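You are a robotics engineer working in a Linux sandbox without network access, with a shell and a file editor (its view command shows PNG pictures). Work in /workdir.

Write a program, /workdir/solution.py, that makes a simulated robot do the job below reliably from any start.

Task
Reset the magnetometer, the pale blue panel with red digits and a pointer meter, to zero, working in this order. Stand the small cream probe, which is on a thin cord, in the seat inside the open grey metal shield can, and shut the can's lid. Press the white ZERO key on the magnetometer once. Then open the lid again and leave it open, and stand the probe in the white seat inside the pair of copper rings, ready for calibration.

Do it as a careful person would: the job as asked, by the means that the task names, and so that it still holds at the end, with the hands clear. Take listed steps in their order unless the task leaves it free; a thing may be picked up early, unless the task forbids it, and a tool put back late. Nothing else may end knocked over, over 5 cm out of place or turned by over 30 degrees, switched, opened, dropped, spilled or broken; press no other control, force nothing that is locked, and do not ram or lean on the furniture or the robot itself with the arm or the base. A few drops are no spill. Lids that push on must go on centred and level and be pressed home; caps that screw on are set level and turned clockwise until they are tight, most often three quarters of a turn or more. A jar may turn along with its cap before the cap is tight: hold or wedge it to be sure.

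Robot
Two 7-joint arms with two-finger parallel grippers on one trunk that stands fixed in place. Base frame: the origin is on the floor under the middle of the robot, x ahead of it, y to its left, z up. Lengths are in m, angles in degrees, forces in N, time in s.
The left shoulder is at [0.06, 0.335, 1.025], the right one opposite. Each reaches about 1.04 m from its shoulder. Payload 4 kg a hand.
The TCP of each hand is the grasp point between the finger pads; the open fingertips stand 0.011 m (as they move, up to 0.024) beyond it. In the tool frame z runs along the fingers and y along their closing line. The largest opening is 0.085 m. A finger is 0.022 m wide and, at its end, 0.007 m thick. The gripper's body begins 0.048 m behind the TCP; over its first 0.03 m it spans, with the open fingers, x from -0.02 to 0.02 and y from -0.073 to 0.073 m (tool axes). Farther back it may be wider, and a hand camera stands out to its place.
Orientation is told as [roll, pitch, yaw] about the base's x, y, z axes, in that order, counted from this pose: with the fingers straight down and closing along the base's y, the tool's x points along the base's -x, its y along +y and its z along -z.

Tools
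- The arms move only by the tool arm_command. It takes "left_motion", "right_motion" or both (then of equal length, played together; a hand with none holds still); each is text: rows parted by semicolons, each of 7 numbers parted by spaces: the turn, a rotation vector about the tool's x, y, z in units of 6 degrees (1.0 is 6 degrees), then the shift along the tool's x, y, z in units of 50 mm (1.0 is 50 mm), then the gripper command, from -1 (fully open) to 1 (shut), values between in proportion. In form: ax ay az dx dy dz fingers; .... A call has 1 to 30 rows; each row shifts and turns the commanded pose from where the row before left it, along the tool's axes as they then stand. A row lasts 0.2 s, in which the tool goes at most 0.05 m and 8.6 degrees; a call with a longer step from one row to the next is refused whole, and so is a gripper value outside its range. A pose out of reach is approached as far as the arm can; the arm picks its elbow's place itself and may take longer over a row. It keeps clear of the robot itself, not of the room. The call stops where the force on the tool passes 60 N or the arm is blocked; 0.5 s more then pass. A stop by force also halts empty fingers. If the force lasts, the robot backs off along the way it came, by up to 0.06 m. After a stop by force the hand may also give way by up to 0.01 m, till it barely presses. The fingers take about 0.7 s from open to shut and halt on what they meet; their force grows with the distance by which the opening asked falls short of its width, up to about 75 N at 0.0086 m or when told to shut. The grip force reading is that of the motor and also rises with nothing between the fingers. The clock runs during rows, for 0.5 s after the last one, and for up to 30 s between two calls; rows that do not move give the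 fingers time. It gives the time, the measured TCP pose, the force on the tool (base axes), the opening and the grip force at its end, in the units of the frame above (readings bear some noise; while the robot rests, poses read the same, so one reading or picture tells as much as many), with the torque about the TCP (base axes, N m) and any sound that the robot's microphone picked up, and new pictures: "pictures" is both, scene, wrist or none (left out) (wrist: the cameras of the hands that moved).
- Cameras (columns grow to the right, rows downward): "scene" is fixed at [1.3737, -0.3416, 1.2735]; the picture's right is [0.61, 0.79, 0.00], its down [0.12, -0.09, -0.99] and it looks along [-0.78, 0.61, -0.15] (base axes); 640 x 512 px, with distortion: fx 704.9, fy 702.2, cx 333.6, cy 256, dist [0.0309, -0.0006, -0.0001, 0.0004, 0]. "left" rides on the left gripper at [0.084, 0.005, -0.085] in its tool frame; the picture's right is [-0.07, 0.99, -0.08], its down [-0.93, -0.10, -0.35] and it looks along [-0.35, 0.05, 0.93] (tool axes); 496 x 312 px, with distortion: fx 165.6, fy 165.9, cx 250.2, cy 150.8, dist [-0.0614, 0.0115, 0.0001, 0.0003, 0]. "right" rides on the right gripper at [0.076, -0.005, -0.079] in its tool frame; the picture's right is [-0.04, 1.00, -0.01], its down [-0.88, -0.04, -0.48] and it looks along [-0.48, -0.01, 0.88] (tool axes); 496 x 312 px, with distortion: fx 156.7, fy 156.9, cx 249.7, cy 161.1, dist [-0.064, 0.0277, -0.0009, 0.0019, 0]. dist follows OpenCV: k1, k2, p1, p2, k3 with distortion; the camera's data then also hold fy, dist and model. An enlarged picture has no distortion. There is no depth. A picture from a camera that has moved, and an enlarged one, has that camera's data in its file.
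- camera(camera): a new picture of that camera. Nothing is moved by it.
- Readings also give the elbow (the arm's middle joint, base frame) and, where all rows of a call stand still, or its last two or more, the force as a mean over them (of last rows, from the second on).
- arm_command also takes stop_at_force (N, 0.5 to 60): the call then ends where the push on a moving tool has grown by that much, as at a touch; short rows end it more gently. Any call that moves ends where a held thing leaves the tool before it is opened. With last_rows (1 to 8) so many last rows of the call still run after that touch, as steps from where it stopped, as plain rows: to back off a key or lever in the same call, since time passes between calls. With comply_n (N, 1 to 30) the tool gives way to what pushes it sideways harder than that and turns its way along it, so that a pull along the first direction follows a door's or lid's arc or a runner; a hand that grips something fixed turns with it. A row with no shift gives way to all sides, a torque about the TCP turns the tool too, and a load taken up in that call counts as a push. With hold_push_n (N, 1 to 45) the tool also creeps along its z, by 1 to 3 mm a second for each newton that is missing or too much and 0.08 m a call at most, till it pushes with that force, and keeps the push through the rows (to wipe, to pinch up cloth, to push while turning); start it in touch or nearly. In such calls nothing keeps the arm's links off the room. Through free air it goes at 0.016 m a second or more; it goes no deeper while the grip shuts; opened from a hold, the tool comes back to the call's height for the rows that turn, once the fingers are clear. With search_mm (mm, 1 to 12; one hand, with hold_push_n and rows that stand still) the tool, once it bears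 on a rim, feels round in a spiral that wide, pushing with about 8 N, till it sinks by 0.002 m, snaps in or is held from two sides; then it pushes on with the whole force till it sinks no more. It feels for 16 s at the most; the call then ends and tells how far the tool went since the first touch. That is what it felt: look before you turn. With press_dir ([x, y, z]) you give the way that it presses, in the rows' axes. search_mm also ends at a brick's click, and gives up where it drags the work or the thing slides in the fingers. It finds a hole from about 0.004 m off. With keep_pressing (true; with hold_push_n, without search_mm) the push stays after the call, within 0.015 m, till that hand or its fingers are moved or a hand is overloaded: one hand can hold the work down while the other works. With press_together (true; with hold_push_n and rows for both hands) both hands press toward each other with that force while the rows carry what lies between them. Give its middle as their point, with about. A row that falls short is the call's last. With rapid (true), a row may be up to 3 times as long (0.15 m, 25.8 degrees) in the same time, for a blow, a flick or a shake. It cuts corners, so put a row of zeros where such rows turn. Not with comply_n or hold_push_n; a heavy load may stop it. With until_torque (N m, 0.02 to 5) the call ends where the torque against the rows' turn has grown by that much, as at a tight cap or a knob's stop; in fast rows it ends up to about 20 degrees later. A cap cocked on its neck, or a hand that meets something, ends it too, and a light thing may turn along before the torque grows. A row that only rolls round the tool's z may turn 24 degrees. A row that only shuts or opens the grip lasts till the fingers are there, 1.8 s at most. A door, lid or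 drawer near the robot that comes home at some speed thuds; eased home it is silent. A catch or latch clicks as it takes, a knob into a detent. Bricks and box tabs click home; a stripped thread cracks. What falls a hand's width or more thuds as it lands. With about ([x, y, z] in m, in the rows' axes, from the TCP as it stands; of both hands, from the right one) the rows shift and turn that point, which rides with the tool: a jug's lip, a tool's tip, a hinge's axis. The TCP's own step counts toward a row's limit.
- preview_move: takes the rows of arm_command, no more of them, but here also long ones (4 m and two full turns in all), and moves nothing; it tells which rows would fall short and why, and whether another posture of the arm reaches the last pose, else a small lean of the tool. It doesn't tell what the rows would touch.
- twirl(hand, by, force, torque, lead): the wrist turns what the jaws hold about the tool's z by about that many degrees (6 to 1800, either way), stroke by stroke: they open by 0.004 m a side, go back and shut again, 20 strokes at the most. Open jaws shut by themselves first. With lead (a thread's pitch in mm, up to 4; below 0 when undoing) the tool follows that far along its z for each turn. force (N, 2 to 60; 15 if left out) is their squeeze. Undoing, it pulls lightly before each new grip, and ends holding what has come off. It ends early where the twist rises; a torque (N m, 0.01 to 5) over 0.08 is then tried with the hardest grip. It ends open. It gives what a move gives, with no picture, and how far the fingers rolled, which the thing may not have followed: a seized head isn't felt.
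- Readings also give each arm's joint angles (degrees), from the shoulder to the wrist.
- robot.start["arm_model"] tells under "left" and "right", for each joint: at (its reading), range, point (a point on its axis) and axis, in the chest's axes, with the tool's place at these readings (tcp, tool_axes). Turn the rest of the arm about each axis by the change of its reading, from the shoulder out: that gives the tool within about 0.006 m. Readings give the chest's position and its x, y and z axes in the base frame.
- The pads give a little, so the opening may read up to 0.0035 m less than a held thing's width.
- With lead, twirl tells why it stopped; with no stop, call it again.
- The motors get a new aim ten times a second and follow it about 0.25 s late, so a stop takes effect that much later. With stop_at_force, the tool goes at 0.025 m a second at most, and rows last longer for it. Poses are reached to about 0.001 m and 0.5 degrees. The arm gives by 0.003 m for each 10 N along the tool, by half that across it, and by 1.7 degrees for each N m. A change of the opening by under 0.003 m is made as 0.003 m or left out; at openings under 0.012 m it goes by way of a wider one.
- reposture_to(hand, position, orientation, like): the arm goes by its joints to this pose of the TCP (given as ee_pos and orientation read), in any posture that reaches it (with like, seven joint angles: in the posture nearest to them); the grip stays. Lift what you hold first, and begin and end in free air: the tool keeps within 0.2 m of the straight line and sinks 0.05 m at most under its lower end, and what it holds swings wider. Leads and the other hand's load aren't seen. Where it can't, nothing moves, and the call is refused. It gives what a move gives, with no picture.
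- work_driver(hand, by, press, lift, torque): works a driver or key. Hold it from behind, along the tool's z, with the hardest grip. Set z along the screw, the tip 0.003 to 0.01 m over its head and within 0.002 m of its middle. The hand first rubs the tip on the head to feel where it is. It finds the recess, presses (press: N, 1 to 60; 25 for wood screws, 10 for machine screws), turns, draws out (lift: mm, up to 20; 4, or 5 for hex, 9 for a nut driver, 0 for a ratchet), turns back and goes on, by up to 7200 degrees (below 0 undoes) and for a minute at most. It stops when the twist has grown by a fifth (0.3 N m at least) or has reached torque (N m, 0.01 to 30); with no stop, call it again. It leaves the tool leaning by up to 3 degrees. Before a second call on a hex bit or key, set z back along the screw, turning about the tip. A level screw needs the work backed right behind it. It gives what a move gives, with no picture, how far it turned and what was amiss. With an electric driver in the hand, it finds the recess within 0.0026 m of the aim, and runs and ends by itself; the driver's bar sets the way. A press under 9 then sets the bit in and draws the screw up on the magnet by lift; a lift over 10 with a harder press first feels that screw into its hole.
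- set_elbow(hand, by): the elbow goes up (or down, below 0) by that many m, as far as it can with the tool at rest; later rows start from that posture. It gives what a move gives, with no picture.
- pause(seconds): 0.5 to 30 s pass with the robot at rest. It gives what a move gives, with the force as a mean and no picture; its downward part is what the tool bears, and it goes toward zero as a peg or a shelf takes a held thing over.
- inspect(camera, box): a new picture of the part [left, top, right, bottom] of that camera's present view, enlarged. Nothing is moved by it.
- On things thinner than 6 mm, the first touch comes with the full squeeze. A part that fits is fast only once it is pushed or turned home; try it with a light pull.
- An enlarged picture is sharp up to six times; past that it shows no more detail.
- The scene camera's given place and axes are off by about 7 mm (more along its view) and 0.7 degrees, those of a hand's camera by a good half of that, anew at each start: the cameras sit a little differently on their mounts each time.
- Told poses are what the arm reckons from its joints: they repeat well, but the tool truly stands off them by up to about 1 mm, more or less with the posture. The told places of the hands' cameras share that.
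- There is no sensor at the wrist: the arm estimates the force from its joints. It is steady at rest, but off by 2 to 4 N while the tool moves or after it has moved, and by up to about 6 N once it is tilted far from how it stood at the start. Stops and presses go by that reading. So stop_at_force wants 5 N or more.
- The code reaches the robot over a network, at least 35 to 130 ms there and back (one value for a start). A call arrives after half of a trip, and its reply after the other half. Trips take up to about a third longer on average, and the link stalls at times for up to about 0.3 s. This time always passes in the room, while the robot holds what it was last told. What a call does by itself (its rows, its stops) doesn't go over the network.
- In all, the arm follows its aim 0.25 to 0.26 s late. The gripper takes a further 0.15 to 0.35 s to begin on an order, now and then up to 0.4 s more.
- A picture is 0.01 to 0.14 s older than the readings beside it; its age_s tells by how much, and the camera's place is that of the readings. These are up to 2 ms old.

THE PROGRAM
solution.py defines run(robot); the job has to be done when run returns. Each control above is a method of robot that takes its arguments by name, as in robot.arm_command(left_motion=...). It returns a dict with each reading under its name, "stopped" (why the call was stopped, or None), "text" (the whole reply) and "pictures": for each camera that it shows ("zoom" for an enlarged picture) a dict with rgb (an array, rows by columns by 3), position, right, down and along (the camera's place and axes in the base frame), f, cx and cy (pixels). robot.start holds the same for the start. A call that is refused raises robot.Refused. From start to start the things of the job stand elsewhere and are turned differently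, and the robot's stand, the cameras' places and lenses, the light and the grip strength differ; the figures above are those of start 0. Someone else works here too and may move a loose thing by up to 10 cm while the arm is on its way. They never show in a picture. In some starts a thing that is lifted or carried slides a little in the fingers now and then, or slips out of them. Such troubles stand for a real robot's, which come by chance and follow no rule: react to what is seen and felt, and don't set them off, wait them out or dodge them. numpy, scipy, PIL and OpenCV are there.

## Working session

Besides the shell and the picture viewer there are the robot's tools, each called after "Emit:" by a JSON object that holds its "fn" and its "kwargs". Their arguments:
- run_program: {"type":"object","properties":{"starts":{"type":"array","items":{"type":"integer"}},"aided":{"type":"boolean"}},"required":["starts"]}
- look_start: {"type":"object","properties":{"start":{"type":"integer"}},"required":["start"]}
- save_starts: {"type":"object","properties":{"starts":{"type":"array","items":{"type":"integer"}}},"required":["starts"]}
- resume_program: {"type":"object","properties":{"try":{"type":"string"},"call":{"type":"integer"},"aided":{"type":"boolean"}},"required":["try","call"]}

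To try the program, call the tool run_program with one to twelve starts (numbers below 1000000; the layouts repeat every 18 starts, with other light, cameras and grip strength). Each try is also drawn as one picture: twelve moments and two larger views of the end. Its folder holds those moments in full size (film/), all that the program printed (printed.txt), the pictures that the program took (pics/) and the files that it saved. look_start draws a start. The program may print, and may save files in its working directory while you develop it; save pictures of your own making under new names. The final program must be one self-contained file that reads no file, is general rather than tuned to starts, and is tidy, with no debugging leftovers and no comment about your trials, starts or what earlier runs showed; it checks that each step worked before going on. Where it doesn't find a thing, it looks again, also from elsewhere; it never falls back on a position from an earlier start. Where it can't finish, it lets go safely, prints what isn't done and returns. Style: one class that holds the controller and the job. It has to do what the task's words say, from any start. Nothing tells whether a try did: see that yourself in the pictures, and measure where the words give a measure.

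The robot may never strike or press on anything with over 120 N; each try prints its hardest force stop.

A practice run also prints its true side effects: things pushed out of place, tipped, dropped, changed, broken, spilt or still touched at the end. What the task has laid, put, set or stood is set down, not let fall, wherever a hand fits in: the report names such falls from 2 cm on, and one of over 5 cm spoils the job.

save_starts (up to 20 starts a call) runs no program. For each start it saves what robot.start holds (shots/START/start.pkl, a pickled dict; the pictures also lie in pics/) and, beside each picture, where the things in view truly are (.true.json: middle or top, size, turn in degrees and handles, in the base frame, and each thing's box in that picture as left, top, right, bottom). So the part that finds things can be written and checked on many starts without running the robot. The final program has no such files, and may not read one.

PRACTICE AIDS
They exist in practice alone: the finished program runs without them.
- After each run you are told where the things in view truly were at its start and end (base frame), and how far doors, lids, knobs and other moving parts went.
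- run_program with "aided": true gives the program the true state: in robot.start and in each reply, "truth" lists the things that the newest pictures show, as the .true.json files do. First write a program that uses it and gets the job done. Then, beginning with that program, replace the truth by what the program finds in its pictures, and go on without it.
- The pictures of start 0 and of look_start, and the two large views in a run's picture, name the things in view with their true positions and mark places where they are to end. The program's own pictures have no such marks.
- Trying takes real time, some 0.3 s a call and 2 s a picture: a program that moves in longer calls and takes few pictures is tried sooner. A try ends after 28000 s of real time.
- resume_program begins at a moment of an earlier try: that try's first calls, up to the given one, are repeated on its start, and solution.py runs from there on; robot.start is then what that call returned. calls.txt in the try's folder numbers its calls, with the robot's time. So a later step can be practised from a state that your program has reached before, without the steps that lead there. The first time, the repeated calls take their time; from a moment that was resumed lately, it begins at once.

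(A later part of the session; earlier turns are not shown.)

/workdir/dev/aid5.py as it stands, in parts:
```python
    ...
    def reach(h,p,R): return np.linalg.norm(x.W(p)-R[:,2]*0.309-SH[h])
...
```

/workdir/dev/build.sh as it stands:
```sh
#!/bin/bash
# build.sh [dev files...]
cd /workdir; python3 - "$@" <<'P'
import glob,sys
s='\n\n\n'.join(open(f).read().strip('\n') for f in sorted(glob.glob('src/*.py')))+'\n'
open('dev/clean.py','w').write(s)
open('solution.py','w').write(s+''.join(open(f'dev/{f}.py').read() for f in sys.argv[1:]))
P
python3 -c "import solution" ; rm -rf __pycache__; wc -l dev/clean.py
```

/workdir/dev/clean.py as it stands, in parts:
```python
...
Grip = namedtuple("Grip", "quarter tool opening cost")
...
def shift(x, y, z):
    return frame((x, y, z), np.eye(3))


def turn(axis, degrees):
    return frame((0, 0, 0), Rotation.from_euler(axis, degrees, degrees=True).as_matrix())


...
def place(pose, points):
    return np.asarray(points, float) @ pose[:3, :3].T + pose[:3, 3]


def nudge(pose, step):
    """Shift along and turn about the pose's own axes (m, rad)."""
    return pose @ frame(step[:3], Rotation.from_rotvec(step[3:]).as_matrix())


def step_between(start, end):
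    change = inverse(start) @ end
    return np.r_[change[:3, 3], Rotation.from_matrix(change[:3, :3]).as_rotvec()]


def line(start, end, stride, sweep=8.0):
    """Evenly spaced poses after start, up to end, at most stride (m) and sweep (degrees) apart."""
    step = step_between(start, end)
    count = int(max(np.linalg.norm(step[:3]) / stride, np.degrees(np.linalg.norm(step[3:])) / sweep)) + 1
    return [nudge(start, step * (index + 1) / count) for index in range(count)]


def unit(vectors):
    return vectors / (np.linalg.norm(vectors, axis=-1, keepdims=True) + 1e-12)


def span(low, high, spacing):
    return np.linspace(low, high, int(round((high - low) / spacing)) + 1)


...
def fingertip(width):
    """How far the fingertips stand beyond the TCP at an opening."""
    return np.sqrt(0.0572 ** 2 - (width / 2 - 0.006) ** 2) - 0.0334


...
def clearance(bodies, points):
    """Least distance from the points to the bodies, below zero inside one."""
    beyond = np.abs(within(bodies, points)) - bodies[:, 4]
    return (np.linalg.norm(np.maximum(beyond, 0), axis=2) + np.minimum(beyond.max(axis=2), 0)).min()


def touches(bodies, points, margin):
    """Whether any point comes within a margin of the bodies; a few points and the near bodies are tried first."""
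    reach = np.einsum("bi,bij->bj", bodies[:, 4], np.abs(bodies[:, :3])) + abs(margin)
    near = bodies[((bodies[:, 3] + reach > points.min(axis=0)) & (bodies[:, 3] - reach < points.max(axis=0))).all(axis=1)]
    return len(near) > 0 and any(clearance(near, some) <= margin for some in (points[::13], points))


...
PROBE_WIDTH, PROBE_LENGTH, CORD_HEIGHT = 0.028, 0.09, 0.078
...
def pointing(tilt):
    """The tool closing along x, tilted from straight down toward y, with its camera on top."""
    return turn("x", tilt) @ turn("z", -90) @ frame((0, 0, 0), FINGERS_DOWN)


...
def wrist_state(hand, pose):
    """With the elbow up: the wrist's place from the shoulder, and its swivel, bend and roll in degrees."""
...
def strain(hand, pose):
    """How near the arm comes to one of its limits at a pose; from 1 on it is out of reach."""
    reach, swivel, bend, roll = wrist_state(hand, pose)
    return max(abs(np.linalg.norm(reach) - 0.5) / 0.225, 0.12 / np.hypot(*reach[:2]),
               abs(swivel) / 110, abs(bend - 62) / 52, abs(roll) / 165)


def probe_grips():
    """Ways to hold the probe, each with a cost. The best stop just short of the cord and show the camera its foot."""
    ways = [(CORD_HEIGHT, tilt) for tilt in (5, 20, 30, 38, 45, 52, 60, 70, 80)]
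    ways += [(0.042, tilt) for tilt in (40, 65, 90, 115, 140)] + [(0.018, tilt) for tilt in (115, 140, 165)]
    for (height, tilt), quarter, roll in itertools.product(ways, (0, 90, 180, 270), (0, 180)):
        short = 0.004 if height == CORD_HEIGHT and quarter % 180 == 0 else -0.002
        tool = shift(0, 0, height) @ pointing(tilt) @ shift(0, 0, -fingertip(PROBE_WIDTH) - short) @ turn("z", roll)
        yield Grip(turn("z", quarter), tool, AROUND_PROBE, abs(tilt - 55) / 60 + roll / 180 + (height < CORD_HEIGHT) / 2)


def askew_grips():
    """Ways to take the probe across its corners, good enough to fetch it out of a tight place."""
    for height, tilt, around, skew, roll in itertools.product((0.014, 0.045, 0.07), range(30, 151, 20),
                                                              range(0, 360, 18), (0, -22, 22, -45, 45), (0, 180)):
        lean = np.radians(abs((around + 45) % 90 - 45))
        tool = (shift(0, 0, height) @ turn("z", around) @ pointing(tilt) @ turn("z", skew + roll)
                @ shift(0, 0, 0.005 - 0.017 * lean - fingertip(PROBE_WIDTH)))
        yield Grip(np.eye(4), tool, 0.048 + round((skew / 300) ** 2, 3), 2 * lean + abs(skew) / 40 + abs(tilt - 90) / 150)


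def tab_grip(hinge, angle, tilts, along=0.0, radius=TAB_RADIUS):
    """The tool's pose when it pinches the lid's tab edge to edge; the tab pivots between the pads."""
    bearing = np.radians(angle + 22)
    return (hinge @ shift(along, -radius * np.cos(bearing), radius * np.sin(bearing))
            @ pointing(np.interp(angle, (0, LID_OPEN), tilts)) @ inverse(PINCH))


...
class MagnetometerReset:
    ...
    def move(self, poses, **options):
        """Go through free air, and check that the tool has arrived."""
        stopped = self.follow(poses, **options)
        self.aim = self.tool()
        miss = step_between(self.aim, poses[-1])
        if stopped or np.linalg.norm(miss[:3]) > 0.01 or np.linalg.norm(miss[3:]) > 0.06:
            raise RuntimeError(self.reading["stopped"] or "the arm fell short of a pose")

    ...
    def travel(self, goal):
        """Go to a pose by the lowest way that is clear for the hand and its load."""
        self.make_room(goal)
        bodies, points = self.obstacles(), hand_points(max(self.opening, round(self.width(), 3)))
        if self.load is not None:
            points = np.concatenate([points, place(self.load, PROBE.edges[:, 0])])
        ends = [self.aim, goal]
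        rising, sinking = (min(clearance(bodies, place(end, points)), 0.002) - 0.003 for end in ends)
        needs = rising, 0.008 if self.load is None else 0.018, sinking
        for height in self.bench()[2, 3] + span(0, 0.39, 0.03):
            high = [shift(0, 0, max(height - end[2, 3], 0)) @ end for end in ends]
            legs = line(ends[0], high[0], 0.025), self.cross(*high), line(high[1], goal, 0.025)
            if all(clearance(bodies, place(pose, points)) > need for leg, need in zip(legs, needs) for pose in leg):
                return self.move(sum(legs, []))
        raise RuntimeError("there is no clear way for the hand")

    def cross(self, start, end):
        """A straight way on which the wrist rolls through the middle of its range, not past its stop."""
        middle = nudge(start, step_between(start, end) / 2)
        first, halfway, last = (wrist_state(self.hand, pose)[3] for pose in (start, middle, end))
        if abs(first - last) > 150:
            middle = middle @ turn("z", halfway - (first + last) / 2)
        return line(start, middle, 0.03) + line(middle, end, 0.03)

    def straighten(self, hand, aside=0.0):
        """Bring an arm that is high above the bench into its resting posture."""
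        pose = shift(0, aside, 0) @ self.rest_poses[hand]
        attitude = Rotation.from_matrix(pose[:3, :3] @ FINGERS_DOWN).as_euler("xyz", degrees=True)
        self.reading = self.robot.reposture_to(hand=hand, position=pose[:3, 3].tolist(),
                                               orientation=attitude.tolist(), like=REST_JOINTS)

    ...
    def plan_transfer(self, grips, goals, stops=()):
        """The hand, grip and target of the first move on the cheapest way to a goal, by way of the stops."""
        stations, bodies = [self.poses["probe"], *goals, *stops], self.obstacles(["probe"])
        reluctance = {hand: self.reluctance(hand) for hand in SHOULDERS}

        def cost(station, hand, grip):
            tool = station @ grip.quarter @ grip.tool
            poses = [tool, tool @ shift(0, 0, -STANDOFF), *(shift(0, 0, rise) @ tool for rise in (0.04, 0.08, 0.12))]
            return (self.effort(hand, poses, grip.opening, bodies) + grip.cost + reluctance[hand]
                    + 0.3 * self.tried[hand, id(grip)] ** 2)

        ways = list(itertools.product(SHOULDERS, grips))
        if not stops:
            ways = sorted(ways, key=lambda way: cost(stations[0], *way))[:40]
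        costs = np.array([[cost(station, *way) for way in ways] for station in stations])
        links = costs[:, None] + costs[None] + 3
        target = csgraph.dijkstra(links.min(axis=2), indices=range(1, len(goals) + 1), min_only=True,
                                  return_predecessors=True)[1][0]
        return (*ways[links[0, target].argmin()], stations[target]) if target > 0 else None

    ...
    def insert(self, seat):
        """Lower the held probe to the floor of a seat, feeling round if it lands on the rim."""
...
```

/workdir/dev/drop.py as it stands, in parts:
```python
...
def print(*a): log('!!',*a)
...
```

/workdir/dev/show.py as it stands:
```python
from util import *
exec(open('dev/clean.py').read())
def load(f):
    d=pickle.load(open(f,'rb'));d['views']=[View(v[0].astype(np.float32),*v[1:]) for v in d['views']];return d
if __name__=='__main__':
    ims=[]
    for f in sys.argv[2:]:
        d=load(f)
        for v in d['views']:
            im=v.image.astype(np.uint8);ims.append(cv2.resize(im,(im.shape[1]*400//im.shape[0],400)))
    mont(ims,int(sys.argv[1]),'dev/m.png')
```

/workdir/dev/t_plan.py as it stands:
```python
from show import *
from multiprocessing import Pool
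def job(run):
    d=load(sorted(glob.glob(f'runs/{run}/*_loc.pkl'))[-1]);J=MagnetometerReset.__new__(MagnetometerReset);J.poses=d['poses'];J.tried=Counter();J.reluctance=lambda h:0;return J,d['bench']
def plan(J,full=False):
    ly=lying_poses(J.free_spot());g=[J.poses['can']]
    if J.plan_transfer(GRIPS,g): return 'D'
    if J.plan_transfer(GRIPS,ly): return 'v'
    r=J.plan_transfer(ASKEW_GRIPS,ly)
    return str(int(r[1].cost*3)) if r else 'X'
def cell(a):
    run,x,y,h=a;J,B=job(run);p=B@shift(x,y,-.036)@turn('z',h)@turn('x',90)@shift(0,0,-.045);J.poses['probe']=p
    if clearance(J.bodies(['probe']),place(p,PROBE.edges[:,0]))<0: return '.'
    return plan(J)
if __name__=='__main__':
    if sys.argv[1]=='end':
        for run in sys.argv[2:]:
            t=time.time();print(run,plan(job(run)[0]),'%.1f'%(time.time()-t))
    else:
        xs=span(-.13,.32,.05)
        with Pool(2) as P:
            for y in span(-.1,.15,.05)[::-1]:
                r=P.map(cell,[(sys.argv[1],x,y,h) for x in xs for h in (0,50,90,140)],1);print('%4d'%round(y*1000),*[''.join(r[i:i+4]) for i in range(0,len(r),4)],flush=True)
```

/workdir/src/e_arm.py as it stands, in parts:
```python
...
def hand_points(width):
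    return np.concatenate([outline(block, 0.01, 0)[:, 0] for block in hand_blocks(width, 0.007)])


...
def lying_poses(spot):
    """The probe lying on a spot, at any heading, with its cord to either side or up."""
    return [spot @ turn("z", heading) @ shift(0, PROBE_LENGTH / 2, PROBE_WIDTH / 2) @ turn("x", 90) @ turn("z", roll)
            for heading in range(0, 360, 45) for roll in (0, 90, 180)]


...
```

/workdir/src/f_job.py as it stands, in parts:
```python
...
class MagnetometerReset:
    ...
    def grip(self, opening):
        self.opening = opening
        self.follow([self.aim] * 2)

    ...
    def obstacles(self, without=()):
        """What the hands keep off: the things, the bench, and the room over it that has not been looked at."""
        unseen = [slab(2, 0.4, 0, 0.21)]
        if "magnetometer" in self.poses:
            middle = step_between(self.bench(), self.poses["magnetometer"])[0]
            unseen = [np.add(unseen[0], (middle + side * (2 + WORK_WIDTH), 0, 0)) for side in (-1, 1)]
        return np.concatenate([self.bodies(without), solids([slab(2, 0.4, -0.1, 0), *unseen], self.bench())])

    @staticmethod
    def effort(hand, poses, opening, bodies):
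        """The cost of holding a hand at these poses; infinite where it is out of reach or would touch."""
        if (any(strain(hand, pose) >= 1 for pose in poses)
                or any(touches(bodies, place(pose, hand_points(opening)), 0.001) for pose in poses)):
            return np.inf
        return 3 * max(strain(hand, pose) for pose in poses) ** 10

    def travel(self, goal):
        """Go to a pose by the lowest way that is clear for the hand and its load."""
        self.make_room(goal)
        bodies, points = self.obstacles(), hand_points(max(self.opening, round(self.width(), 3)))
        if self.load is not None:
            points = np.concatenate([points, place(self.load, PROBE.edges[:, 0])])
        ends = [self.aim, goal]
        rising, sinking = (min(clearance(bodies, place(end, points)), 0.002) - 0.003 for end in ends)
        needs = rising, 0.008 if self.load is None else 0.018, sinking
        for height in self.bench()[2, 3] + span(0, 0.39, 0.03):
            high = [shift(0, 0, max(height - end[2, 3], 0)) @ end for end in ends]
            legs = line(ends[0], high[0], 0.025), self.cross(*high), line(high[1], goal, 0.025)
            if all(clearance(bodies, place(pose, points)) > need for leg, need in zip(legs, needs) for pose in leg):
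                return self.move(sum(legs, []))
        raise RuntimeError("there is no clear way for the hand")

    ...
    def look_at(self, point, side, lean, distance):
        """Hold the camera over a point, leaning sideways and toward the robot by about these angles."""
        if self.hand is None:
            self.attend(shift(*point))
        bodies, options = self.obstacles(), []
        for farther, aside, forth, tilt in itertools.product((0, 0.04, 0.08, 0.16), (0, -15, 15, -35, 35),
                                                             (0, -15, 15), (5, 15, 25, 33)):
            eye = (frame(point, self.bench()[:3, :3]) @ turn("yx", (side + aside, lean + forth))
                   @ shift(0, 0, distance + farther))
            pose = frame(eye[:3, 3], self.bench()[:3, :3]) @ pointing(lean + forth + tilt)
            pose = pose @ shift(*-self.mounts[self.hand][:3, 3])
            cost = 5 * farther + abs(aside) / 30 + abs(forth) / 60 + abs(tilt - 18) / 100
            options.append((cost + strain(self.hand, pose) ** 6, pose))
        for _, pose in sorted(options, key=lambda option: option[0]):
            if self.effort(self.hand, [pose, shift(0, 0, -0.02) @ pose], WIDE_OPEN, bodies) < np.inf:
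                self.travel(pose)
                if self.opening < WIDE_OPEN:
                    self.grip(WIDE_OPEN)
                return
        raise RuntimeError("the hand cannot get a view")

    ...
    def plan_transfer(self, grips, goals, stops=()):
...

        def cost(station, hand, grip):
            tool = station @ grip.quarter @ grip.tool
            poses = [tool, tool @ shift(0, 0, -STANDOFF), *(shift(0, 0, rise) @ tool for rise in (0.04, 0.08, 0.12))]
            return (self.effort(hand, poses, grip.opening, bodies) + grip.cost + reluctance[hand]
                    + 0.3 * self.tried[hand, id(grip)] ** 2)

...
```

```bash
cd /workdir && N=18 python3 dev/story.py $(ls -d runs/* | tail -6)
```

```text
--- 029_start240
DROP [103 22 190
found [105 -63 -34] [88 -16 -16] T[105 -62 -36]t90
plan r q180 [0 , -25, 87] t70 -> [0 0 0] [0 0 -90]
plan r q90 [0 , -18, 88] t60 -> [0 0 0] [0 0 0]
OK
plan l q0 [0 , -16, 99] t38 -> [-256 -31 25] [0 0 0]
DROP [3 -16 212
found [0 20 54] [-43 0 0] T[-1 22 56]t44
plan r q0 [0 , -26, 82] t80 -> [179 -25 -35] [0 -127 127]
!the arm fell short of a pose
found [0 20 55] [-43 0 0] T[-1 22 56]t44
plan r q0 [0 , -26, 82] t80 -> [179 -25 -35] [0 -127 127]
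!the arm fell short of a pose
found [0 21 55] [-43 0 0] T[-1 22 56]t44
plan r q0 [0 , -21, 42] t90 -> [179 -25 -35] [0 -127 127]
!the arm fell short of a pose
found [5 21 55] [-43 0 -1] T[2 22 56]t44
plan r q0 [0 , -21, 42] t90 -> [179 -25 -35] [0 -127 127]
--- 029_start241
DROP [207 65 122
found [176 148 -32] [-93 14 -10] T[179 148 -33]t94
plan r q0 [0 , -19, 33] t115 -> [209 -37 -35] [-41 -101 101]
plan r q0 [0 , -19, 97] t45 -> [-2 0 0] [0 0 0]
OK
plan r q0 [0 , -19, 97] t45 -> [-262 -32 25] [0 0 0]
DROP [-1 -19 186
found [162 39 -36] [-34 106 -106] T[164 39 -36]t90
plan r q0 [0 , -19, 97] t45 -> [-262 -31 25] [0 0 0]
OK
--- 029_start242
DROP [105 17 189
found [82 21 -4] [0 8 -8] T[82 25 -4]t9
plan l q0 [0 , -2, 105] t5 -> [0 -2 0] [0 0 0]
OK
plan l q0 [0 , -13, 101] t30 -> [-259 -35 24] [0 0 0]
DROP [-258 -47 217
found [-146 -31 -13] [-9 -54 -15] T[-146 -27 -13]t56
plan l q0 [22, -7, 45] t90 -> [224 -73 -37] [0 -90 0]
DROP  the probe slipped
!the probe slipped
found [1 1 41] [-28 -86 -26] T[0 5 44]t90
plan l q0 [17, 0 , 38] t110 -> [147 -41 -37] [100 -42 100]
!stopped in row 18 (left hand): the arm was blocke
found [-2 -3 43] [43 -81 36] T[-2 0 44]t90
plan l q0 [17, 0 , 51] t70 -> [224 -73 -37] [0 -90 0]
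DROP  the probe slipped
!the probe slipped
found [0 -17 57] [-51 -94 -2] T[0 -15 58]t107
--- 029_start243
DROP [206 61 144
found [173 169 -30] [-84 18 -14] T[174 169 -33]t86
plan r q0 [0 , -13, 25] t140 -> [146 -102 -35] [-84 35 -35]
plan r q0 [0 , -21, 42] t90 -> [210 -38 -35] [-41 -100 100]
plan r q0 [0 , -21, 94] t52 -> [-1 0 0] [0 0 0]
OK
plan l q0 [0 , -19, 97] t45 -> [-258 -31 24] [0 0 0]
DROP [-258 -50 286
found [-214 -135 -17] [-58 -42 -86] T[-216 -135 -17]t64
plan r q90 [0 , -19, 33] t115 -> [223 -70 -35] [0 -90 0]
plan r q90 [0 , -20, 81] t80 -> [178 -25 -35] [69 -69 69]
!the arm fell short of a pose
plan r q90 [0 , -20, 81] t80 -> [178 -25 -35] [69 -69 69]
plan l q90 [0 , -16, 91] t52 -> [178 -25 -35] [69 -69 69]
!the arm fell short of a pose
plan r q90 [0 , -20 , 85] t70 -> [178 -25 -35] [69 -69 69]
plan l q90 [0 , -10, 96] t30 -> [-258 -31 25] [0 0 -89]
!the fingers missed the probe
--- 029_start244
DROP [183 51 189
found [138 -35 -36] [89 1 1] T[137 -33 -36]t90
plan r q180 [0 , -25, 87] t70 -> [0 -1 0] [0 0 -90]
!the arm fell short of a pose
found [179 -60 -34] [92 -11 -3] T[178 -58 -33]t93
plan r q180 [0 , -25, 87] t70 -> [0 -1 0] [0 0 -90]
!the arm fell short of a pose
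found [162 -72 -33] [91 -25 -22] T[162 -70 -33]t94
plan r q180 [0 , -25, 87] t70 -> [0 -1 0] [0 0 -90]
plan l q0 [0 , -16, 99] t38 -> [0 -1 0] [0 0 0]
OK
plan l q0 [0 , -16, 99] t38 -> [-258 -31 23] [0 0 0]
DROP [-76 -27 309
found [-110 -13 -27] [-17 -80 1] T[-111 -12 -27]t81
plan l q0 [22, -7, 45] t90 -> [212 -103 -36] [-35 -84 -35]
!the fingers missed the probe
found [-110 19 -32] [-71 -54 44] T[-110 21 -32]t88
!no hand can take the probe as it lies
--- 029_start245
DROP  the probe slipped
!the probe slipped
found [209 77 3] [0 0 3] T[209 79 3]t0
plan r q0 [0 , -13, 101] t30 -> [0 0 0] [0 0 0]
DROP [209 65 122
found [209 77 3] [0 0 3] T[208 79 3]t0
plan r q0 [0 , -16, 99] t38 -> [0 0 0] [0 0 0]
OK
plan l q0 [0 , -19, 97] t45 -> [-258 -32 26] [0 0 0]
DROP [2 -20 289 
found [21 18 59] [-35 37 -1] T[20 19 59]t52
plan r q0 [0 , -23, 91] t60 -> [180 -23 -35] [0 127 -127]
plan l q0 [0 , -19, 97] t45 -> [-259 -31 25] [0 0 0]
!the arm fell short of a pose
found [189 -13 -32] [-65 77 63] T[188 -11 -33]t86
!no hand can take the probe as it lies
gave up
```

```bash
cd /workdir && for s in 240 243 244 245; do echo "-- $s"; grep -m2 -B2 "fell short" runs/029_start$s/log.txt | grep "#" | sed -E 's/ +/ /g; s/\[ /[/g; s/([0-9])\.[0-9]*/\1/g' | cut -c1-110; done; python3 - <<'E'
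import pickle
st=pickle.load(open('shots/238/start.pkl','rb'));m=st['arm_model']['right'];print({k:(v if k!='joints' else '') for k,v in m.items()} if isinstance(m,dict) else m)
for j in (m['joints'] if 'joints' in m else []): print(j)
E
```

```text
-- 240
 #190 t345 r [-1 5 130] F [0 -3 1] w43 q [62 74 114 60 -88 82 -175] 115
 #214 t402 r [-2 5 129] F [0 -3 0] w43 q [62 74 114 60 -88 82 -175] 115
-- 243
 #200 t392 r [207 -69 19] F [-2 -1 0] w44 q [-24 65 -68 52 34 81 71] 115
 #201 t395 r [174 -69 20] F [2 0 1] w44 q [7 74 -41 1 30 118 7] 115
 #204 t398 r [175 -66 35] F [2 0 -1] w44 q [7 73 -41 1 30 118 6] 115
 #205 t399 r [174 -66 38] F [0 1 0] w44 q [6 72 -42 4 30 117 6] 115
-- 244
 #100 t176 r [138 -76 30] F [1 -1 -1] w28 q [9 39 -25 80 30 49 -35] 107
 #101 t180 r [99 -52 189] F [1 -2 0] w28 q [14 60 -30 4 8 112 -44] 107
 #135 t249 r [171 -102 30] F [-1 0 2] w28 q [-9 53 -71 86 75 74 106] 107
 #136 t254 r [102 -56 188] F [-1 -1 -1] w28 q [12 63 -76 1 48 114 118] 107
-- 245
 #209 t361 l [179 -124 302] F [0 1 -2] w27 q [63 58 2 1 41 92 -52] 115
 #210 t364 l [220 -148 263] F [-2 2 1] w27 q [66 62 12 2 34 90 -38] 115
{'at': [39.35, 34.53, -1.16, 29.5, 0.72, 115.86, 139.87], 'range': [[-175.0, 175.0], [-126.0, 126.0], [-175.0, 175.0], [2.0, 145.0], [-175.0, 175.0], [-117.0, 117.0], [-175.0, 175.0]], 'point': [[0.06, -0.33, -0.1284], [0.0634, -0.3342, 0.0], [0.1597, -0.2635, 0.1733], [0.2477, -0.183, 0.3467], [0.3872, -0.0577, 0.4381], [0.46, 0.0036, 0.4845], [0.4601, 0.004, 0.317]], 'axis': [[0.0, 0.0, 1.0], [-0.6341, 0.7732, 0.0], [-0.4383, -0.3594, -0.8239], [-0.6469, 0.7625, 0.0115], [-0.6888, -0.5777, -0.438], [-0.6428, 0.7661, 0.0003], [-0.0014, -0.0015, 1.0]], 'slides': [False, False, False, False, False, False, False], 'tcp': [0.4603, 0.0042, 0.175], 'tool_axes': [[-1.0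, 0.0023, -0.0014], [0.0023, 1.0, 0.0015], [0.0014, 0.0015, -1.0]]}
```

```bash
cd /workdir && c() { sed -E 's/ +/ /g; s/\[ /[/g; s/([0-9])\.[0-9]*([] ,])/\1\2/g; s/moved \[[^]]*\]//; s/the commanded.*//' | cut -c1-130; }; grep -m1 -B7 "fell short" runs/029_start240/log.txt | c; grep -m2 -B4 "probe slipped" runs/029_start242/log.txt | c;  grep -m1 -B3 "was blocked" runs/029_start242/log.txt | c; grep -m1 -B3 "fingers missed" runs/029_start24[34]/log.txt -h | c;  grep -m1 -A6 "fell short" runs/029_start245/log.txt | c
```

```text
 #184 t334 l [-341 -266 294] F [-1 -1 0] w85 q [3 -16 3 102 1 58 -1] 115.0
 #185 t335 l [-343 -265 295 ] F [-2 -2 0] w85 q [0 -15 1 102 0 58 1] 115.0
 #186 t336 r [588 -425 295] F [-1 -2 0] w43 q [-18 -17 18 102 11 59 -11] 115.0
 #187 t344 r [-0 4 131] F [-1 -2 0] w43 q [63 67 99 60 -75 73 -176] 115.0
189_PROBE 2 [-0 -9 23] [-43 -1 -5 ] sup 0  centre [-0 21 56] true centre [-1 22 56 ] tilt 44
189_PROBE 2 [-0 -9 23] [-43 -1 -5 ] sup 0  centre [-0 21 56 ] true centre [-1 22 56 ] tilt 44
 #190 t345 r [-1 5 130] F [0 -3 1] w43 q [62 74 114 60 -88 82 -175] 115.0
!! Trouble: the arm fell short of a pose
 #149 t252 l [-135 -40 8] F [1 -2 0] w48 q [-2 24 -4 120 58 48 28] 102.3
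 #150 t254 l [-135 -40 8] F [1 -1 0] w30 q [-2 24 -4 120 58 48 28] 102.3
 #151 t255 l [-135 -40 48] F [2 0 -5] w30 q [-3 19 -5 117 52 52 36] 102.3
 #152 t259 l [179 -81 123 ] F [1 -1 -2] w0 q [10 30 -12 74 23 69 23] row 17 (left hand): the held thing left the tool; 
!! Trouble: the probe slipped
--
 #205 t364 l [-7 -7 59] F [1 -1 -2] w48 q [-46 26 -48 103 33 43 -18] 102.3
 #206 t365 l [-7 -7 60] F [1 -2 -3] w27 q [-46 26 -48 103 33 43 -18] 102.3
 #207 t367 l [-8 -8 100] F [2 0 -3] w27 q [-48 23 -50 99 28 49 -13] 102.3
 #208 t369 l [172 -71 128] F [1 -1 -2] w0 q [-34 41 -65 77 29 66 22] row 11 (left hand): the held thing left the tool; 
!! Trouble: the probe slipped
 #178 t312 l [7 -0 60] F [2 -2 -3] w48 q [-28 46 -58 78 55 90 52] 102.3
 #179 t313 l [8 -0 60] F [2 -2 -3] w27 q [-28 46 -58 78 55 90 52] 102.3
 #180 t314 l [8 -0 100] F [2 0 -2] w27 q [-28 44 -60 74 54 94 56] 102.3
 #181 t319 l [57 -2 120] F [-12 4 -6] w31 q [-4 51 -2 34 6 114 -21] row 18 (left hand): the arm was blocked; 
255_PROBE 2 [180 -25 -37] [68 -70 68] sup 0  centre [179 -70 -37] true centre [179 -69 -36 ] tilt 90
 #256 t516 l [179 -122 -26] F [-1 -2 2] w44 q [69 63 18 65 62 43 -111] 115.0
 #257 t518 l [179 -121 -27] F [-2 0 0] w2 q [69 63 18 65 62 43 -111] 115.0
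!! Trouble: the fingers missed the probe
--
251_PROBE 2 [-63 -20 -29] [-17 -80 3] sup 0  centre [-107 -12 -22] true centre [-111 -9 -27 ] tilt 84
 #252 t498 l [-104 -15 0 ] F [1 0 1] w48 q [2 64 -64 50 63 90 48] 107.8
 #253 t500 l [-104 -14 -0] F [1 -2 0] w0 q [2 65 -63 50 62 90 49] row 1 (left hand): the held thing left the tool; 
!! Trouble: the fingers missed the probe
!! Trouble: the arm fell short of a pose
 #211 t364 l [220 -148 263] F [-2 2 1] w27 q [66 62 12 2 34 90 -38] 115.0
 #212 t366 l [219 -149 273] F [-1 3 -2] w27 q [66 61 13 2 33 90 -38] 115.0
 #213 t368 l [180 -68 100] F [-2 1 -1] w27 q [65 54 17 50 36 53 -57] 115.0
 #214 t375 l [180 -68 -14] F [-1 1 3] w27 q [67 62 22 57 39 41 -69] 115.0
 #215 t376 l [180 -68 -15] F [-1 2 2] w43 q [67 62 22 57 39 41 -69] 115.0
 #216 t377 l [178 -99 9] F [-1 2 0] w43 q [70 58 21 62 41 43 -72] 115.0
```

```bash
cd /workdir && python3 - <<'E'
import sys;sys.path.insert(0,'dev');from ed import *
cut('e','def askew_grips','def tab_grip','''def askew_grips():
    """Ways to take the probe askew, good enough to fetch it out of a tight place."""
    choices = (0.014, 0.045, 0.07), range(30, 151, 20), range(0, 360, 18), (0, -22, 22, -45, 45), (0, 180), (0, 0.007)
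    for height, tilt, around, skew, roll, depth in itertools.product(*choices):
        tool = (shift(0, 0, height) @ turn("z", around) @ pointing(tilt) @ turn("z", skew + roll)
                @ shift(0, 0, depth - fingertip(PROBE_WIDTH)))
        cost = abs((around + 45) % 90 - 45) / 25 + abs(skew) / 40 + abs(tilt - 90) / 150 + (depth == 0)
        yield Grip(np.eye(4), tool, round(0.048 + (skew / 300) ** 2, 3), cost)


''')
sub('e','''def probe_grips():''','''def within_reach(hand, pose, limit):
    """The pose, drawn toward the shoulder if it strains the arm by more than the limit."""
    inward = -unit(wrist_state(hand, pose)[0] * (1, 1, 0))
    nearer = (shift(*pull * inward) @ pose for pull in span(0, 0.25, 0.005))
    return next((near for near in nearer if strain(hand, near) <= limit), pose)


def crossing(hand, start, end):
    """A straight way on which the wrist rolls through the middle of its range, not past its stop."""
    middle = nudge(start, step_between(start, end) / 2)
    first, halfway, last = (wrist_state(hand, pose)[3] for pose in (start, middle, end))
    if abs(halfway - (first + last) / 2) > 45:
        middle = middle @ turn("z", halfway - (first + last) / 2)
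    return line(start, middle, 0.03) + line(middle, end, 0.03)


def probe_grips():''')
cut('f','    def cross(self','    def straighten','')
sub('f','''        needs = rising, 0.008 if self.load is None else 0.018, sinking
''','''        needs = rising, 0.008 if self.load is None else 0.018, sinking
        limit = max(0.93, *(strain(self.hand, end) + 0.001 for end in ends))
''')
sub('f','''self.cross(*high), line(high[1], goal, 0.025)
''','''crossing(self.hand, *high), line(high[1], goal, 0.025)
            legs = [[within_reach(self.hand, pose, limit) for pose in leg] for leg in legs]
''')
sub('f','''            if all(clearance(bodies, place(pose, points)) > need for leg, need in zip(legs, needs) for pose in leg):
                return self.move(sum(legs, []))
''','''            if not any(touches(bodies, place(pose, points), need) for leg, need in zip(legs, needs) for pose in leg):
                way = sum(legs, [self.aim])
                return self.move([pose for start, end in zip(way, way[1:]) for pose in line(start, end, 0.04, 8.3)])
''')
sub('f','''        costs = np.array([[cost(station, *way) for way in ways] for station in stations])
''','''        costs = np.array([[cost(station, *way) for way in ways] for station in stations])
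        costs[len(goals) + 1:] *= 2  # The probe will lie a little off a stop, so those have to be easy to reach.
''')
E
dev/build.sh wrap drop; python3 -c "
import time;t=time.process_time();exec(open('dev/clean.py').read());print(time.process_time()-t)"
```

```text
1315 dev/clean.py
0.9218823270000001
```

```bash
cd /workdir && python3 - <<'E'
import sys;sys.path.insert(0,'dev');from ed import *
sub('f','''        costs = np.array([[cost(station, *way) for way in ways] for station in stations])
        costs[len(goals) + 1:] *= 2  # The probe will lie a little off a stop, so those have to be easy to reach.
''','''        limits = [1] * (1 + len(goals)) + [0.92] * len(stops)  # The probe will come to rest a little off a stop.
        costs = np.array([[cost(station, *way, limit) for way in ways] for station, limit in zip(stations, limits)])
''')
sub('f','def cost(station, hand, grip):','def cost(station, hand, grip, limit=1):')
sub('f','self.effort(hand, poses, grip.opening, bodies)','self.effort(hand, poses, grip.opening, bodies, limit)')
cut('f','''    @staticmethod
    def effort''','    def travel','')
sub('e','def within_reach','''def effort(hand, poses, opening, bodies, limit=1):
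    """The cost of holding a hand at these poses; infinite where the strain passes the limit or it would touch."""
    if (any(strain(hand, pose) >= limit for pose in poses)
            or any(touches(bodies, place(pose, hand_points(opening)), 0.001) for pose in poses)):
        return np.inf
    return 3 * (max(strain(hand, pose) for pose in poses) / limit) ** 10


def within_reach''')
s=open('src/f_job.py').read().replace('self.effort(','effort(');open('src/f_job.py','w').write(s)
sub('e','''    return [spot @ turn("z", heading) @ shift(0, PROBE_LENGTH / 2, PROBE_WIDTH / 2) @ turn("x", 90) @ turn("z", roll)
            for heading in range(0, 360, 45) for roll in (0, 90, 180)]''','''    lying = shift(0, PROBE_LENGTH / 2, PROBE_WIDTH / 2 - 0.002) @ turn("x", 90)
    return [spot @ turn("z", heading) @ lying @ turn("z", roll) for heading in range(0, 360, 45) for roll in (0, 90, 180)]''')
E
dev/build.sh wrap drop;export OMP_NUM_THREADS=1 OPENBLAS_NUM_THREADS=1; python3 dev/t_plan.py end 029_start24[02345]
```

```text
1315 dev/clean.py
029_start24[02345] X 3.6
```

Emit:
{"fn": "run_program", "kwargs": {"starts": [240,243,245,246,247,248], "aided": true}}

```text
start 240: the program ran to its end; ended at 779 s after 432 calls; force stops 0; side effects: probe was dropped, not set down; picture: runs/030_start240/film.png
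truly, at the start (base frame, m): fluxgate probe middle [0.815, -0.2, 0.903], turned -87.0 degrees; shield can lid middle [0.829, 0.019, 0.997], turned to 115.0 degrees (shut 0.0, open 115.0); magnetometer zero key middle [0.938, 0.062, 0.97], slid to -0.0 (shut 0.0, open 0.002); calibration coil seat top [0.68, 0.264, 0.925], turned -87.0 degrees
truly, at the end (base frame, m): fluxgate probe middle [0.718, 0.126, 0.866], turned -87.0 degrees; shield can seat top [0.724, 0.006, 0.9], turned -87.0 degrees; shield can lid middle [0.829, 0.019, 0.997], turned to 115.0 degrees (shut 0.0, open 115.0); magnetometer zero key middle [0.938, 0.062, 0.97], slid to -0.0 (shut 0.0, open 0.002); calibration coil seat top [0.68, 0.264, 0.925], turned -87.0 degrees
truly, parts that move: shield can lid turns from 0 (shut) to 115 (open) degrees: 115 at the start, 115 to 115 on the way, 115 at the end; magnetometer zero key slides from 0 (shut) to 2 (open) mm: -0 at the start, -0 to -0 on the way, -0 at the end; lead castle lid turns from 0 (shut) to 105 (open) degrees: -0 at the start, -0 to -0 on the way, -0 at the end; radiation counter count key slides from 0 (shut) to 2 (open) mm: -0 at the start, -0 to -0 on the way, -0 at the end; radiation counter volts dial turns from -75 (shut) to 75 (open) degrees: -75 at the start, -75 to -75 on the way, -75 at the end; magnetometer scale key slides from 0 (shut) to 2 (open) mm: -0 at the start, -0 to -0 on the way, -0 at the end; magnetometer coil dial turns from -75 (shut) to 75 (open) degrees: -75 at the start, -75 to -75 on the way, -75 at the end; radiation counter power switch turns from -7 (shut) to 7 (open) degrees: -7 at the start, -7 to -7 on the way, -7 at the end

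start 243: the program ran to its end; ended at 377 s after 203 calls; force stops 0; side effects: none; picture: runs/030_start243/film.png
truly, at the start (base frame, m): fluxgate probe middle [0.833, -0.23, 0.912], turned -87.0 degrees; shield can lid middle [0.849, -0.012, 1.006], turned to 115.0 degrees (shut 0.0, open 115.0); magnetometer zero key middle [0.959, 0.031, 0.979], slid to -0.0 (shut 0.0, open 0.002); calibration coil seat top [0.702, 0.235, 0.934], turned -87.0 degrees
truly, at the end (base frame, m): fluxgate probe middle [0.701, 0.235, 0.979], turned 3.0 degrees; shield can lid middle [0.849, -0.012, 1.006], turned to 115.0 degrees (shut 0.0, open 115.0); magnetometer zero key middle [0.959, 0.031, 0.979], slid to -0.0 (shut 0.0, open 0.002); calibration coil seat top [0.702, 0.235, 0.934], turned -87.0 degrees
truly, parts that move: shield can lid turns from 0 (shut) to 115 (open) degrees: 115 at the start, 115 to 115 on the way, 115 at the end; magnetometer zero key slides from 0 (shut) to 2 (open) mm: -0 at the start, -0 to -0 on the way, -0 at the end; lead castle lid turns from 0 (shut) to 105 (open) degrees: -0 at the start, -0 to -0 on the way, -0 at the end; radiation counter count key slides from 0 (shut) to 2 (open) mm: -0 at the start, -0 to -0 on the way, -0 at the end; radiation counter volts dial turns from -75 (shut) to 75 (open) degrees: -75 at the start, -75 to -75 on the way, -75 at the end; magnetometer scale key slides from 0 (shut) to 2 (open) mm: -0 at the start, -0 to -0 on the way, -0 at the end; magnetometer coil dial turns from -75 (shut) to 75 (open) degrees: -75 at the start, -75 to -75 on the way, -75 at the end; magnetometer power switch turns from -7 (shut) to 7 (open) degrees: 7 at the start, 7 to 7 on the way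, 7 at the end

start 245: the program ran to its end; ended at 622 s after 363 calls; force stops 0; side effects: probe was dropped, not set down; picture: runs/030_start245/film.png
truly, at the start (base frame, m): fluxgate probe middle [0.79, -0.24, 0.909], turned -87.0 degrees; shield can lid middle [0.798, -0.022, 1.01], turned to 106.8 degrees (shut 0.0, open 115.0); magnetometer zero key middle [0.912, 0.022, 0.976], slid to -0.0 (shut 0.0, open 0.002); calibration coil seat top [0.653, 0.222, 0.931], turned -87.0 degrees
truly, at the end (base frame, m): fluxgate probe middle [0.652, 0.221, 0.976], turned -83.0 degrees; shield can lid middle [0.798, -0.022, 1.01], turned to 106.8 degrees (shut 0.0, open 115.0); magnetometer zero key middle [0.912, 0.022, 0.976], slid to -0.0 (shut 0.0, open 0.002); calibration coil seat top [0.653, 0.222, 0.931], turned -87.0 degrees; alloy absorber middle [0.624, -0.704, 0.902], turned 178.0 degrees; lead absorber middle [0.623, -0.743, 0.902], turned 178.0 degrees; lead castle lid middle [0.705, -0.516, 0.968], turned to -0.0 degrees (shut 0.0, open 105.0)
truly, parts that move: shield can lid turns from 0 (shut) to 115 (open) degrees: 106.8 at the start, 106.8 to 106.8 on the way, 106.8 at the end; magnetometer zero key slides from 0 (shut) to 2 (open) mm: -0 at the start, -0 to -0 on the way, -0 at the end; lead castle lid turns from 0 (shut) to 105 (open) degrees: -0 at the start, -0 to -0 on the way, -0 at the end; radiation counter count key slides from 0 (shut) to 2 (open) mm: -0 at the start, -0 to -0 on the way, -0 at the end; radiation counter volts dial turns from -75 (shut) to 75 (open) degrees: -75 at the start, -75 to -75 on the way, -75 at the end; magnetometer scale key slides from 0 (shut) to 2 (open) mm: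 -0 at the start, -0 to -0 on the way, -0 at the end; magnetometer coil dial turns from -75 (shut) to 75 (open) degrees: -75 at the start, -75 to -75 on the way, -75 at the end; magnetometer power switch turns from -7 (shut) to 7 (open) degrees: 7 at the start, 7 to 7 on the way, 7 at the end

start 246: the program ran to its end; ended at 344 s after 188 calls; force stops 0; side effects: none; picture: runs/030_start246/film.png
truly, at the start (base frame, m): fluxgate probe middle [0.71, 0.463, 0.906], turned -39.0 degrees; shield can seat top [0.497, 0.534, 0.903], turned -39.0 degrees; shield can lid middle [0.553, 0.614, 1.011], turned to 102.7 degrees (shut 0.0, open 115.0); magnetometer zero key middle [0.6, 0.73, 0.973], slid to -0.0 (shut 0.0, open 0.002); calibration coil seat top [0.277, 0.676, 0.928], turned -39.0 degrees
truly, at the end (base frame, m): fluxgate probe middle [0.592, 0.364, 0.867], turned 85.0 degrees; shield can seat top [0.497, 0.534, 0.903], turned -39.0 degrees; shield can lid middle [0.553, 0.614, 1.011], turned to 102.7 degrees (shut 0.0, open 115.0); magnetometer zero key middle [0.6, 0.73, 0.973], slid to -0.0 (shut 0.0, open 0.002); calibration coil seat top [0.277, 0.676, 0.928], turned -39.0 degrees; radiation counter count key middle [0.646, 0.692, 1.184], slid to -0.0 (shut 0.0, open 0.002); probe cord middle [0.702, 0.428, 0.875]; radiation counter volts dial middle [0.548, 0.762, 1.194], turned to -75.0 degrees (shut -75.0, open 75.0)
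truly, parts that move: shield can lid turns from 0 (shut) to 115 (open) degrees: 102.7 at the start, 102.7 to 102.7 on the way, 102.7 at the end; magnetometer zero key slides from 0 (shut) to 2 (open) mm: -0 at the start, -0 to -0 on the way, -0 at the end; radiation counter count key slides from 0 (shut) to 2 (open) mm: -0 at the start, -0 to -0 on the way, -0 at the end; radiation counter volts dial turns from -75 (shut) to 75 (open) degrees: -75 at the start, -75 to -75 on the way, -75 at the end; magnetometer scale key slides from 0 (shut) to 2 (open) mm: -0 at the start, -0 to -0 on the way, -0 at the end; magnetometer coil dial turns from -75 (shut) to 75 (open) degrees: -75 at the start, -75 to -75 on the way, -75 at the end; magnetometer power switch turns from -7 (shut) to 7 (open) degrees: 7 at the start, 7 to 7 on the way, 7 at the end; ionosonde power switch turns from -7 (shut) to 7 (open) degrees: -7 at the start, -7 to -7 on the way, -7 at the end

start 247: the program ran to its end; ended at 327 s after 190 calls; force stops 0; side effects: none; picture: runs/030_start247/film.png
truly, at the start (base frame, m): fluxgate probe middle [0.715, 0.412, 0.912], turned -43.0 degrees; shield can seat top [0.507, 0.496, 0.909], turned -43.0 degrees; shield can lid middle [0.573, 0.579, 1.006], turned to 115.0 degrees (shut 0.0, open 115.0); magnetometer zero key middle [0.621, 0.686, 0.979], slid to -0.0 (shut 0.0, open 0.002); calibration coil seat top [0.295, 0.65, 0.934], turned -43.0 degrees; radiation counter volts dial middle [0.571, 0.721, 1.2], turned to -75.0 degrees (shut -75.0, open 75.0); radiation counter count key middle [0.665, 0.645, 1.19], slid to -0.0 (shut 0.0, open 0.002); radiation counter power switch middle [0.494, 0.799, 1.19],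 turned to -7.0 degrees (shut -7.0, open 7.0); magnetometer coil dial middle [0.549, 0.741, 0.989], turned to -75.0 degrees (shut -75.0, open 75.0)
truly, at the end (base frame, m): fluxgate probe middle [0.295, 0.651, 0.979], turned -44.0 degrees; shield can seat top [0.507, 0.496, 0.909], turned -43.0 degrees; shield can lid middle [0.573, 0.579, 1.006], turned to 115.0 degrees (shut 0.0, open 115.0); magnetometer zero key middle [0.621, 0.686, 0.979], slid to -0.0 (shut 0.0, open 0.002); calibration coil seat top [0.295, 0.65, 0.934], turned -43.0 degrees; probe cord middle [0.501, 0.532, 0.997]; radiation counter count key middle [0.665, 0.645, 1.19], slid to -0.0 (shut 0.0, open 0.002); radiation counter volts dial middle [0.571, 0.721, 1.2], turned to -75.0 degrees (shut -75.0, open 75.0); magnetometer scale key middle [0.665, 0.645, 0.979], slid to -0.0 (shut 0.0, open 0.002)
truly, parts that move: shield can lid turns from 0 (shut) to 115 (open) degrees: 115 at the start, 115 to 115 on the way, 115 at the end; magnetometer zero key slides from 0 (shut) to 2 (open) mm: -0 at the start, -0 to -0 on the way, -0 at the end; radiation counter volts dial turns from -75 (shut) to 75 (open) degrees: -75 at the start, -75 to -75 on the way, -75 at the end; radiation counter count key slides from 0 (shut) to 2 (open) mm: -0 at the start, -0 to -0 on the way, -0 at the end; radiation counter power switch turns from -7 (shut) to 7 (open) degrees: -7 at the start, -7 to -7 on the way, -7 at the end; magnetometer coil dial turns from -75 (shut) to 75 (open) degrees: -75 at the start, -75 to -75 on the way, -75 at the end; magnetometer scale key slides from 0 (shut) to 2 (open) mm: -0 at the start, -0 to -0 on the way, -0 at the end; magnetometer power switch turns from -7 (shut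) to 7 (open) degrees: 7 at the start, 7 to 7 on the way, 7 at the end

start 248: the program ran to its end; ended at 546 s after 309 calls; force stops 0; side effects: none; picture: runs/030_start248/film.png
truly, at the start (base frame, m): fluxgate probe middle [0.733, 0.338, 0.912], turned -48.0 degrees; shield can seat top [0.533, 0.441, 0.909], turned -48.0 degrees; shield can lid middle [0.602, 0.512, 1.014], turned to 105.3 degrees (shut 0.0, open 115.0); magnetometer zero key middle [0.665, 0.619, 0.979], slid to -0.0 (shut 0.0, open 0.002); calibration coil seat top [0.337, 0.614, 0.934], turned -48.0 degrees; radiation counter volts dial middle [0.619, 0.659, 1.2], turned to -75.0 degrees (shut -75.0, open 75.0)
truly, at the end (base frame, m): fluxgate probe middle [0.601, 0.26, 0.875], turned 173.0 degrees; shield can lid middle [0.602, 0.512, 1.014], turned to 105.3 degrees (shut 0.0, open 115.0); magnetometer zero key middle [0.665, 0.619, 0.979], slid to -0.0 (shut 0.0, open 0.002); calibration coil seat top [0.337, 0.614, 0.934], turned -48.0 degrees; radiation counter count key middle [0.705, 0.575, 1.19], slid to -0.0 (shut 0.0, open 0.002); radiation counter volts dial middle [0.619, 0.659, 1.2], turned to -75.0 degrees (shut -75.0, open 75.0); probe cord middle [0.704, 0.319, 0.878]; magnetometer scale key middle [0.705, 0.575, 0.979], slid to -0.0 (shut 0.0, open 0.002); radiation counter power switch middle [0.55, 0.744, 1.19], turned to -7.0 degrees (shut -7.0, open 7.0); magnetometer coil dial middle [0.599, 0.681, 0.989], turned to -75.0 degrees (shut -75.0, open 75.0)
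truly, parts that move: shield can lid turns from 0 (shut) to 115 (open) degrees: 105.3 at the start, 105.3 to 105.3 on the way, 105.3 at the end; magnetometer zero key slides from 0 (shut) to 2 (open) mm: -0 at the start, -0 to -0 on the way, -0 at the end; radiation counter volts dial turns from -75 (shut) to 75 (open) degrees: -75 at the start, -75 to -75 on the way, -75 at the end; radiation counter count key slides from 0 (shut) to 2 (open) mm: -0 at the start, -0 to -0 on the way, -0 at the end; magnetometer scale key slides from 0 (shut) to 2 (open) mm: -0 at the start, -0 to -0 on the way, -0 at the end; radiation counter power switch turns from -7 (shut) to 7 (open) degrees: -7 at the start, -7 to -7 on the way, -7 at the end; magnetometer coil dial turns from -75 (shut) to 75 (open) degrees: -75 at the start, -75 to -75 on the way, -75 at the end; magnetometer power switch turns from -7 (shut) to 7 (open) degrees: 7 at the start, 7 to 7 on the way, 7 at the end
```

```bash
cd /workdir && N=18 python3 dev/story.py $(ls -d runs/* | tail -6)
```

```text
--- 030_start240
DROP [182 53 191 
found [84 4 -33] [88 -12 -19] T[84 4 -34]t89
plan r q0 [7, 22, 45] t90 -> [224 -71 -37] [69 -69 -69]
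!the probe is not where it was expected T[187 -82 -32]t95
found [188 -82 -34] [26 83 -29] T[187 -82 -32]t95
plan r q-90 [0 , -18, 88] t60 -> [0 0 0] [0 0 89]
!the probe does not go into the seat
found [182 -55 -5] [-179 4 0] T[179 -53 -5]t180
plan l q180 [0 , -19, 9] t115 -> [147 -103 -37] [42 100 100]
plan r q180 [0 , -21, 42] t90 -> [211 -40 -37] [84 -35 -35]
plan r q180 [0 , -25, 87] t70 -> [0 0 0] [0 0 -90]
plan r q90 [0 , -18, 88] t60 -> [0 0 0] [0 0 0]
OK
plan l q0 [0 , -16, 99] t38 -> [-256 -31 24] [0 0 0]
DROP [-75 -26 310
found [-118 0 -34] [-45 -80 -47] T[-120 0 -34]t88
!no hand can take the probe as it lies
found [-117 0 -36] [-45 -79 -46] T[-120 0 -34]t88
--- 030_start243
DROP [208 63 190
found [222 171 -29] [-91 25 -26] T[222 172 -33]t94
plan r q0 [0 , -11, 24] t150 -> [148 -102 -37] [-84 35 -35]
plan r q0 [0 , -21, 42] t90 -> [212 -39 -37] [-41 -100 100]
plan r q0 [0 , -21, 94] t52 -> [0 0 0] [0 0 0]
OK
plan l q0 [0 , -19, 97] t45 -> [-258 -31 25] [0 0 0]
DROP [3 -21 161
found [-31 -35 71] [22 -16 -2] T[-32 -34 72]t27
plan l q-90 [0 , -7, 98] t20 -> [-258 -31 24] [0 0 89]
OK
--- 030_start245
DROP [77 12 190
found [132 -51 -35] [89 -3 -2] T[132 -50 -36]t90
plan r q180 [0 , -25, 87] t70 -> [0 0 0] [0 0 -89]
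plan r q90 [0 , -16, 91] t52 -> [0 0 0] [0 0 0]
DROP  the probe slipped
!the probe slipped
found [0 -2 46] [0 0 -81] T[0 0 45]t0
plan l q0 [0 , -13, 58] t40 -> [0 0 1] [0 0 0]
!the probe does not go into the seat
found [0 20 56] [-43 0 -1] T[0 21 56]t44
plan r q0 [0 , -26, 82] t80 -> [211 -39 -37] [-41 -100 100]
plan r q0 [0 , -21, 94] t52 -> [0 0 0] [0 0 0]
OK
plan l q0 [0 , -19, 97] t45 -> [-258 -32 26] [0 0 0]
DROP [0 -20 260
found [2 20 57] [-43 0 -2] T[1 21 56]t44
plan r q0 [0 , -26, 82] t80 -> [180 -23 -37] [0 127 -127]
plan l q0 [0 , -19, 97] t45 -> [-259 -32 25] [0 0 0]
--- 030_start246
DROP [209 59 118
found [257 -29 -35] [90 -52 95] T[256 -27 -36]t90
plan l q0 [16, 0 , 70] t90 -> [212 -39 -37] [35 -84 35]
plan l q0 [16, 0 , 70] t90 -> [212 -39 -37] [35 -84 35]
plan l q0 [16, 0 , 70] t90 -> [212 -39 -37] [35 -84 35]
plan l q0 [16, 0 , 70] t90 -> [212 -39 -37] [35 -84 35]
plan l q0 [16, 0 , 70] t90 -> [212 -39 -37] [35 -84 35]
DROP  the probe slipped
!the probe slipped
found [188 -48 -35] [51 -78 52] T[187 -46 -36]t90
plan l q0 [16, 0 , 45] t90 -> [212 -39 -37] [35 -84 35]
gave up
--- 030_start247
DROP [157 40 190
found [108 -53 -36] [88 -13 -9] T[108 -52 -36]t90
plan l q180 [0 , -21, 94] t52 -> [0 0 0] [0 0 -179]
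plan l q-90 [0 , -1, 99] t5 -> [0 0 0] [0 0 0]
OK
plan l q0 [0 , -13, 101] t30 -> [-261 -30 24] [0 0 0]
DROP [-2 -15 167
found [21 0 55] [-3 42 2] T[22 1 57]t44
plan l q0 [0 , -16, 99] t38 -> [-260 -30 25] [0 0 0]
OK
--- 030_start248
DROP [52 -1 189
found [176 -99 -36] [-21 -88 -24] T[176 -98 -36]t90
plan l q90 [0 , -20 , 85] t70 -> [180 -26 -38] [69 -69 69]
plan l q90 [0 , -16, 91] t52 -> [0 -1 0] [0 0 -90]
plan l q0 [0 , -16, 99] t38 -> [0 0 0] [0 0 0]
OK
plan l q0 [0 , -13, 101] t30 -> [-259 -31 25] [0 0 0]
DROP  the probe slipped
!the probe slipped
found [0 0 44] [0 0 -9] T[0 0 45]t0
plan l q0 [0 , -16, 99] t38 -> [-259 -31 25] [0 0 0]
DROP [-1 -16 309
found [318 -198 -37] [-25 -87 -27] T[318 -197 -36]t90
plan l q0 [16, 0 , 70] t90 -> [148 -39 -38] [100 -41 100]
!the probe is not where it was expected T[181 -73 -34]t90
found [181 -74 -33] [101 -53 110] T[181 -73 -34]t90
plan l q0 [16, 0 , 14] t90 -> [148 -103 -38] [-100 -41 -100]
plan l q0 [16, 0 , 14] t90 -> [148 -103 -38] [-100 -41 -100]
```

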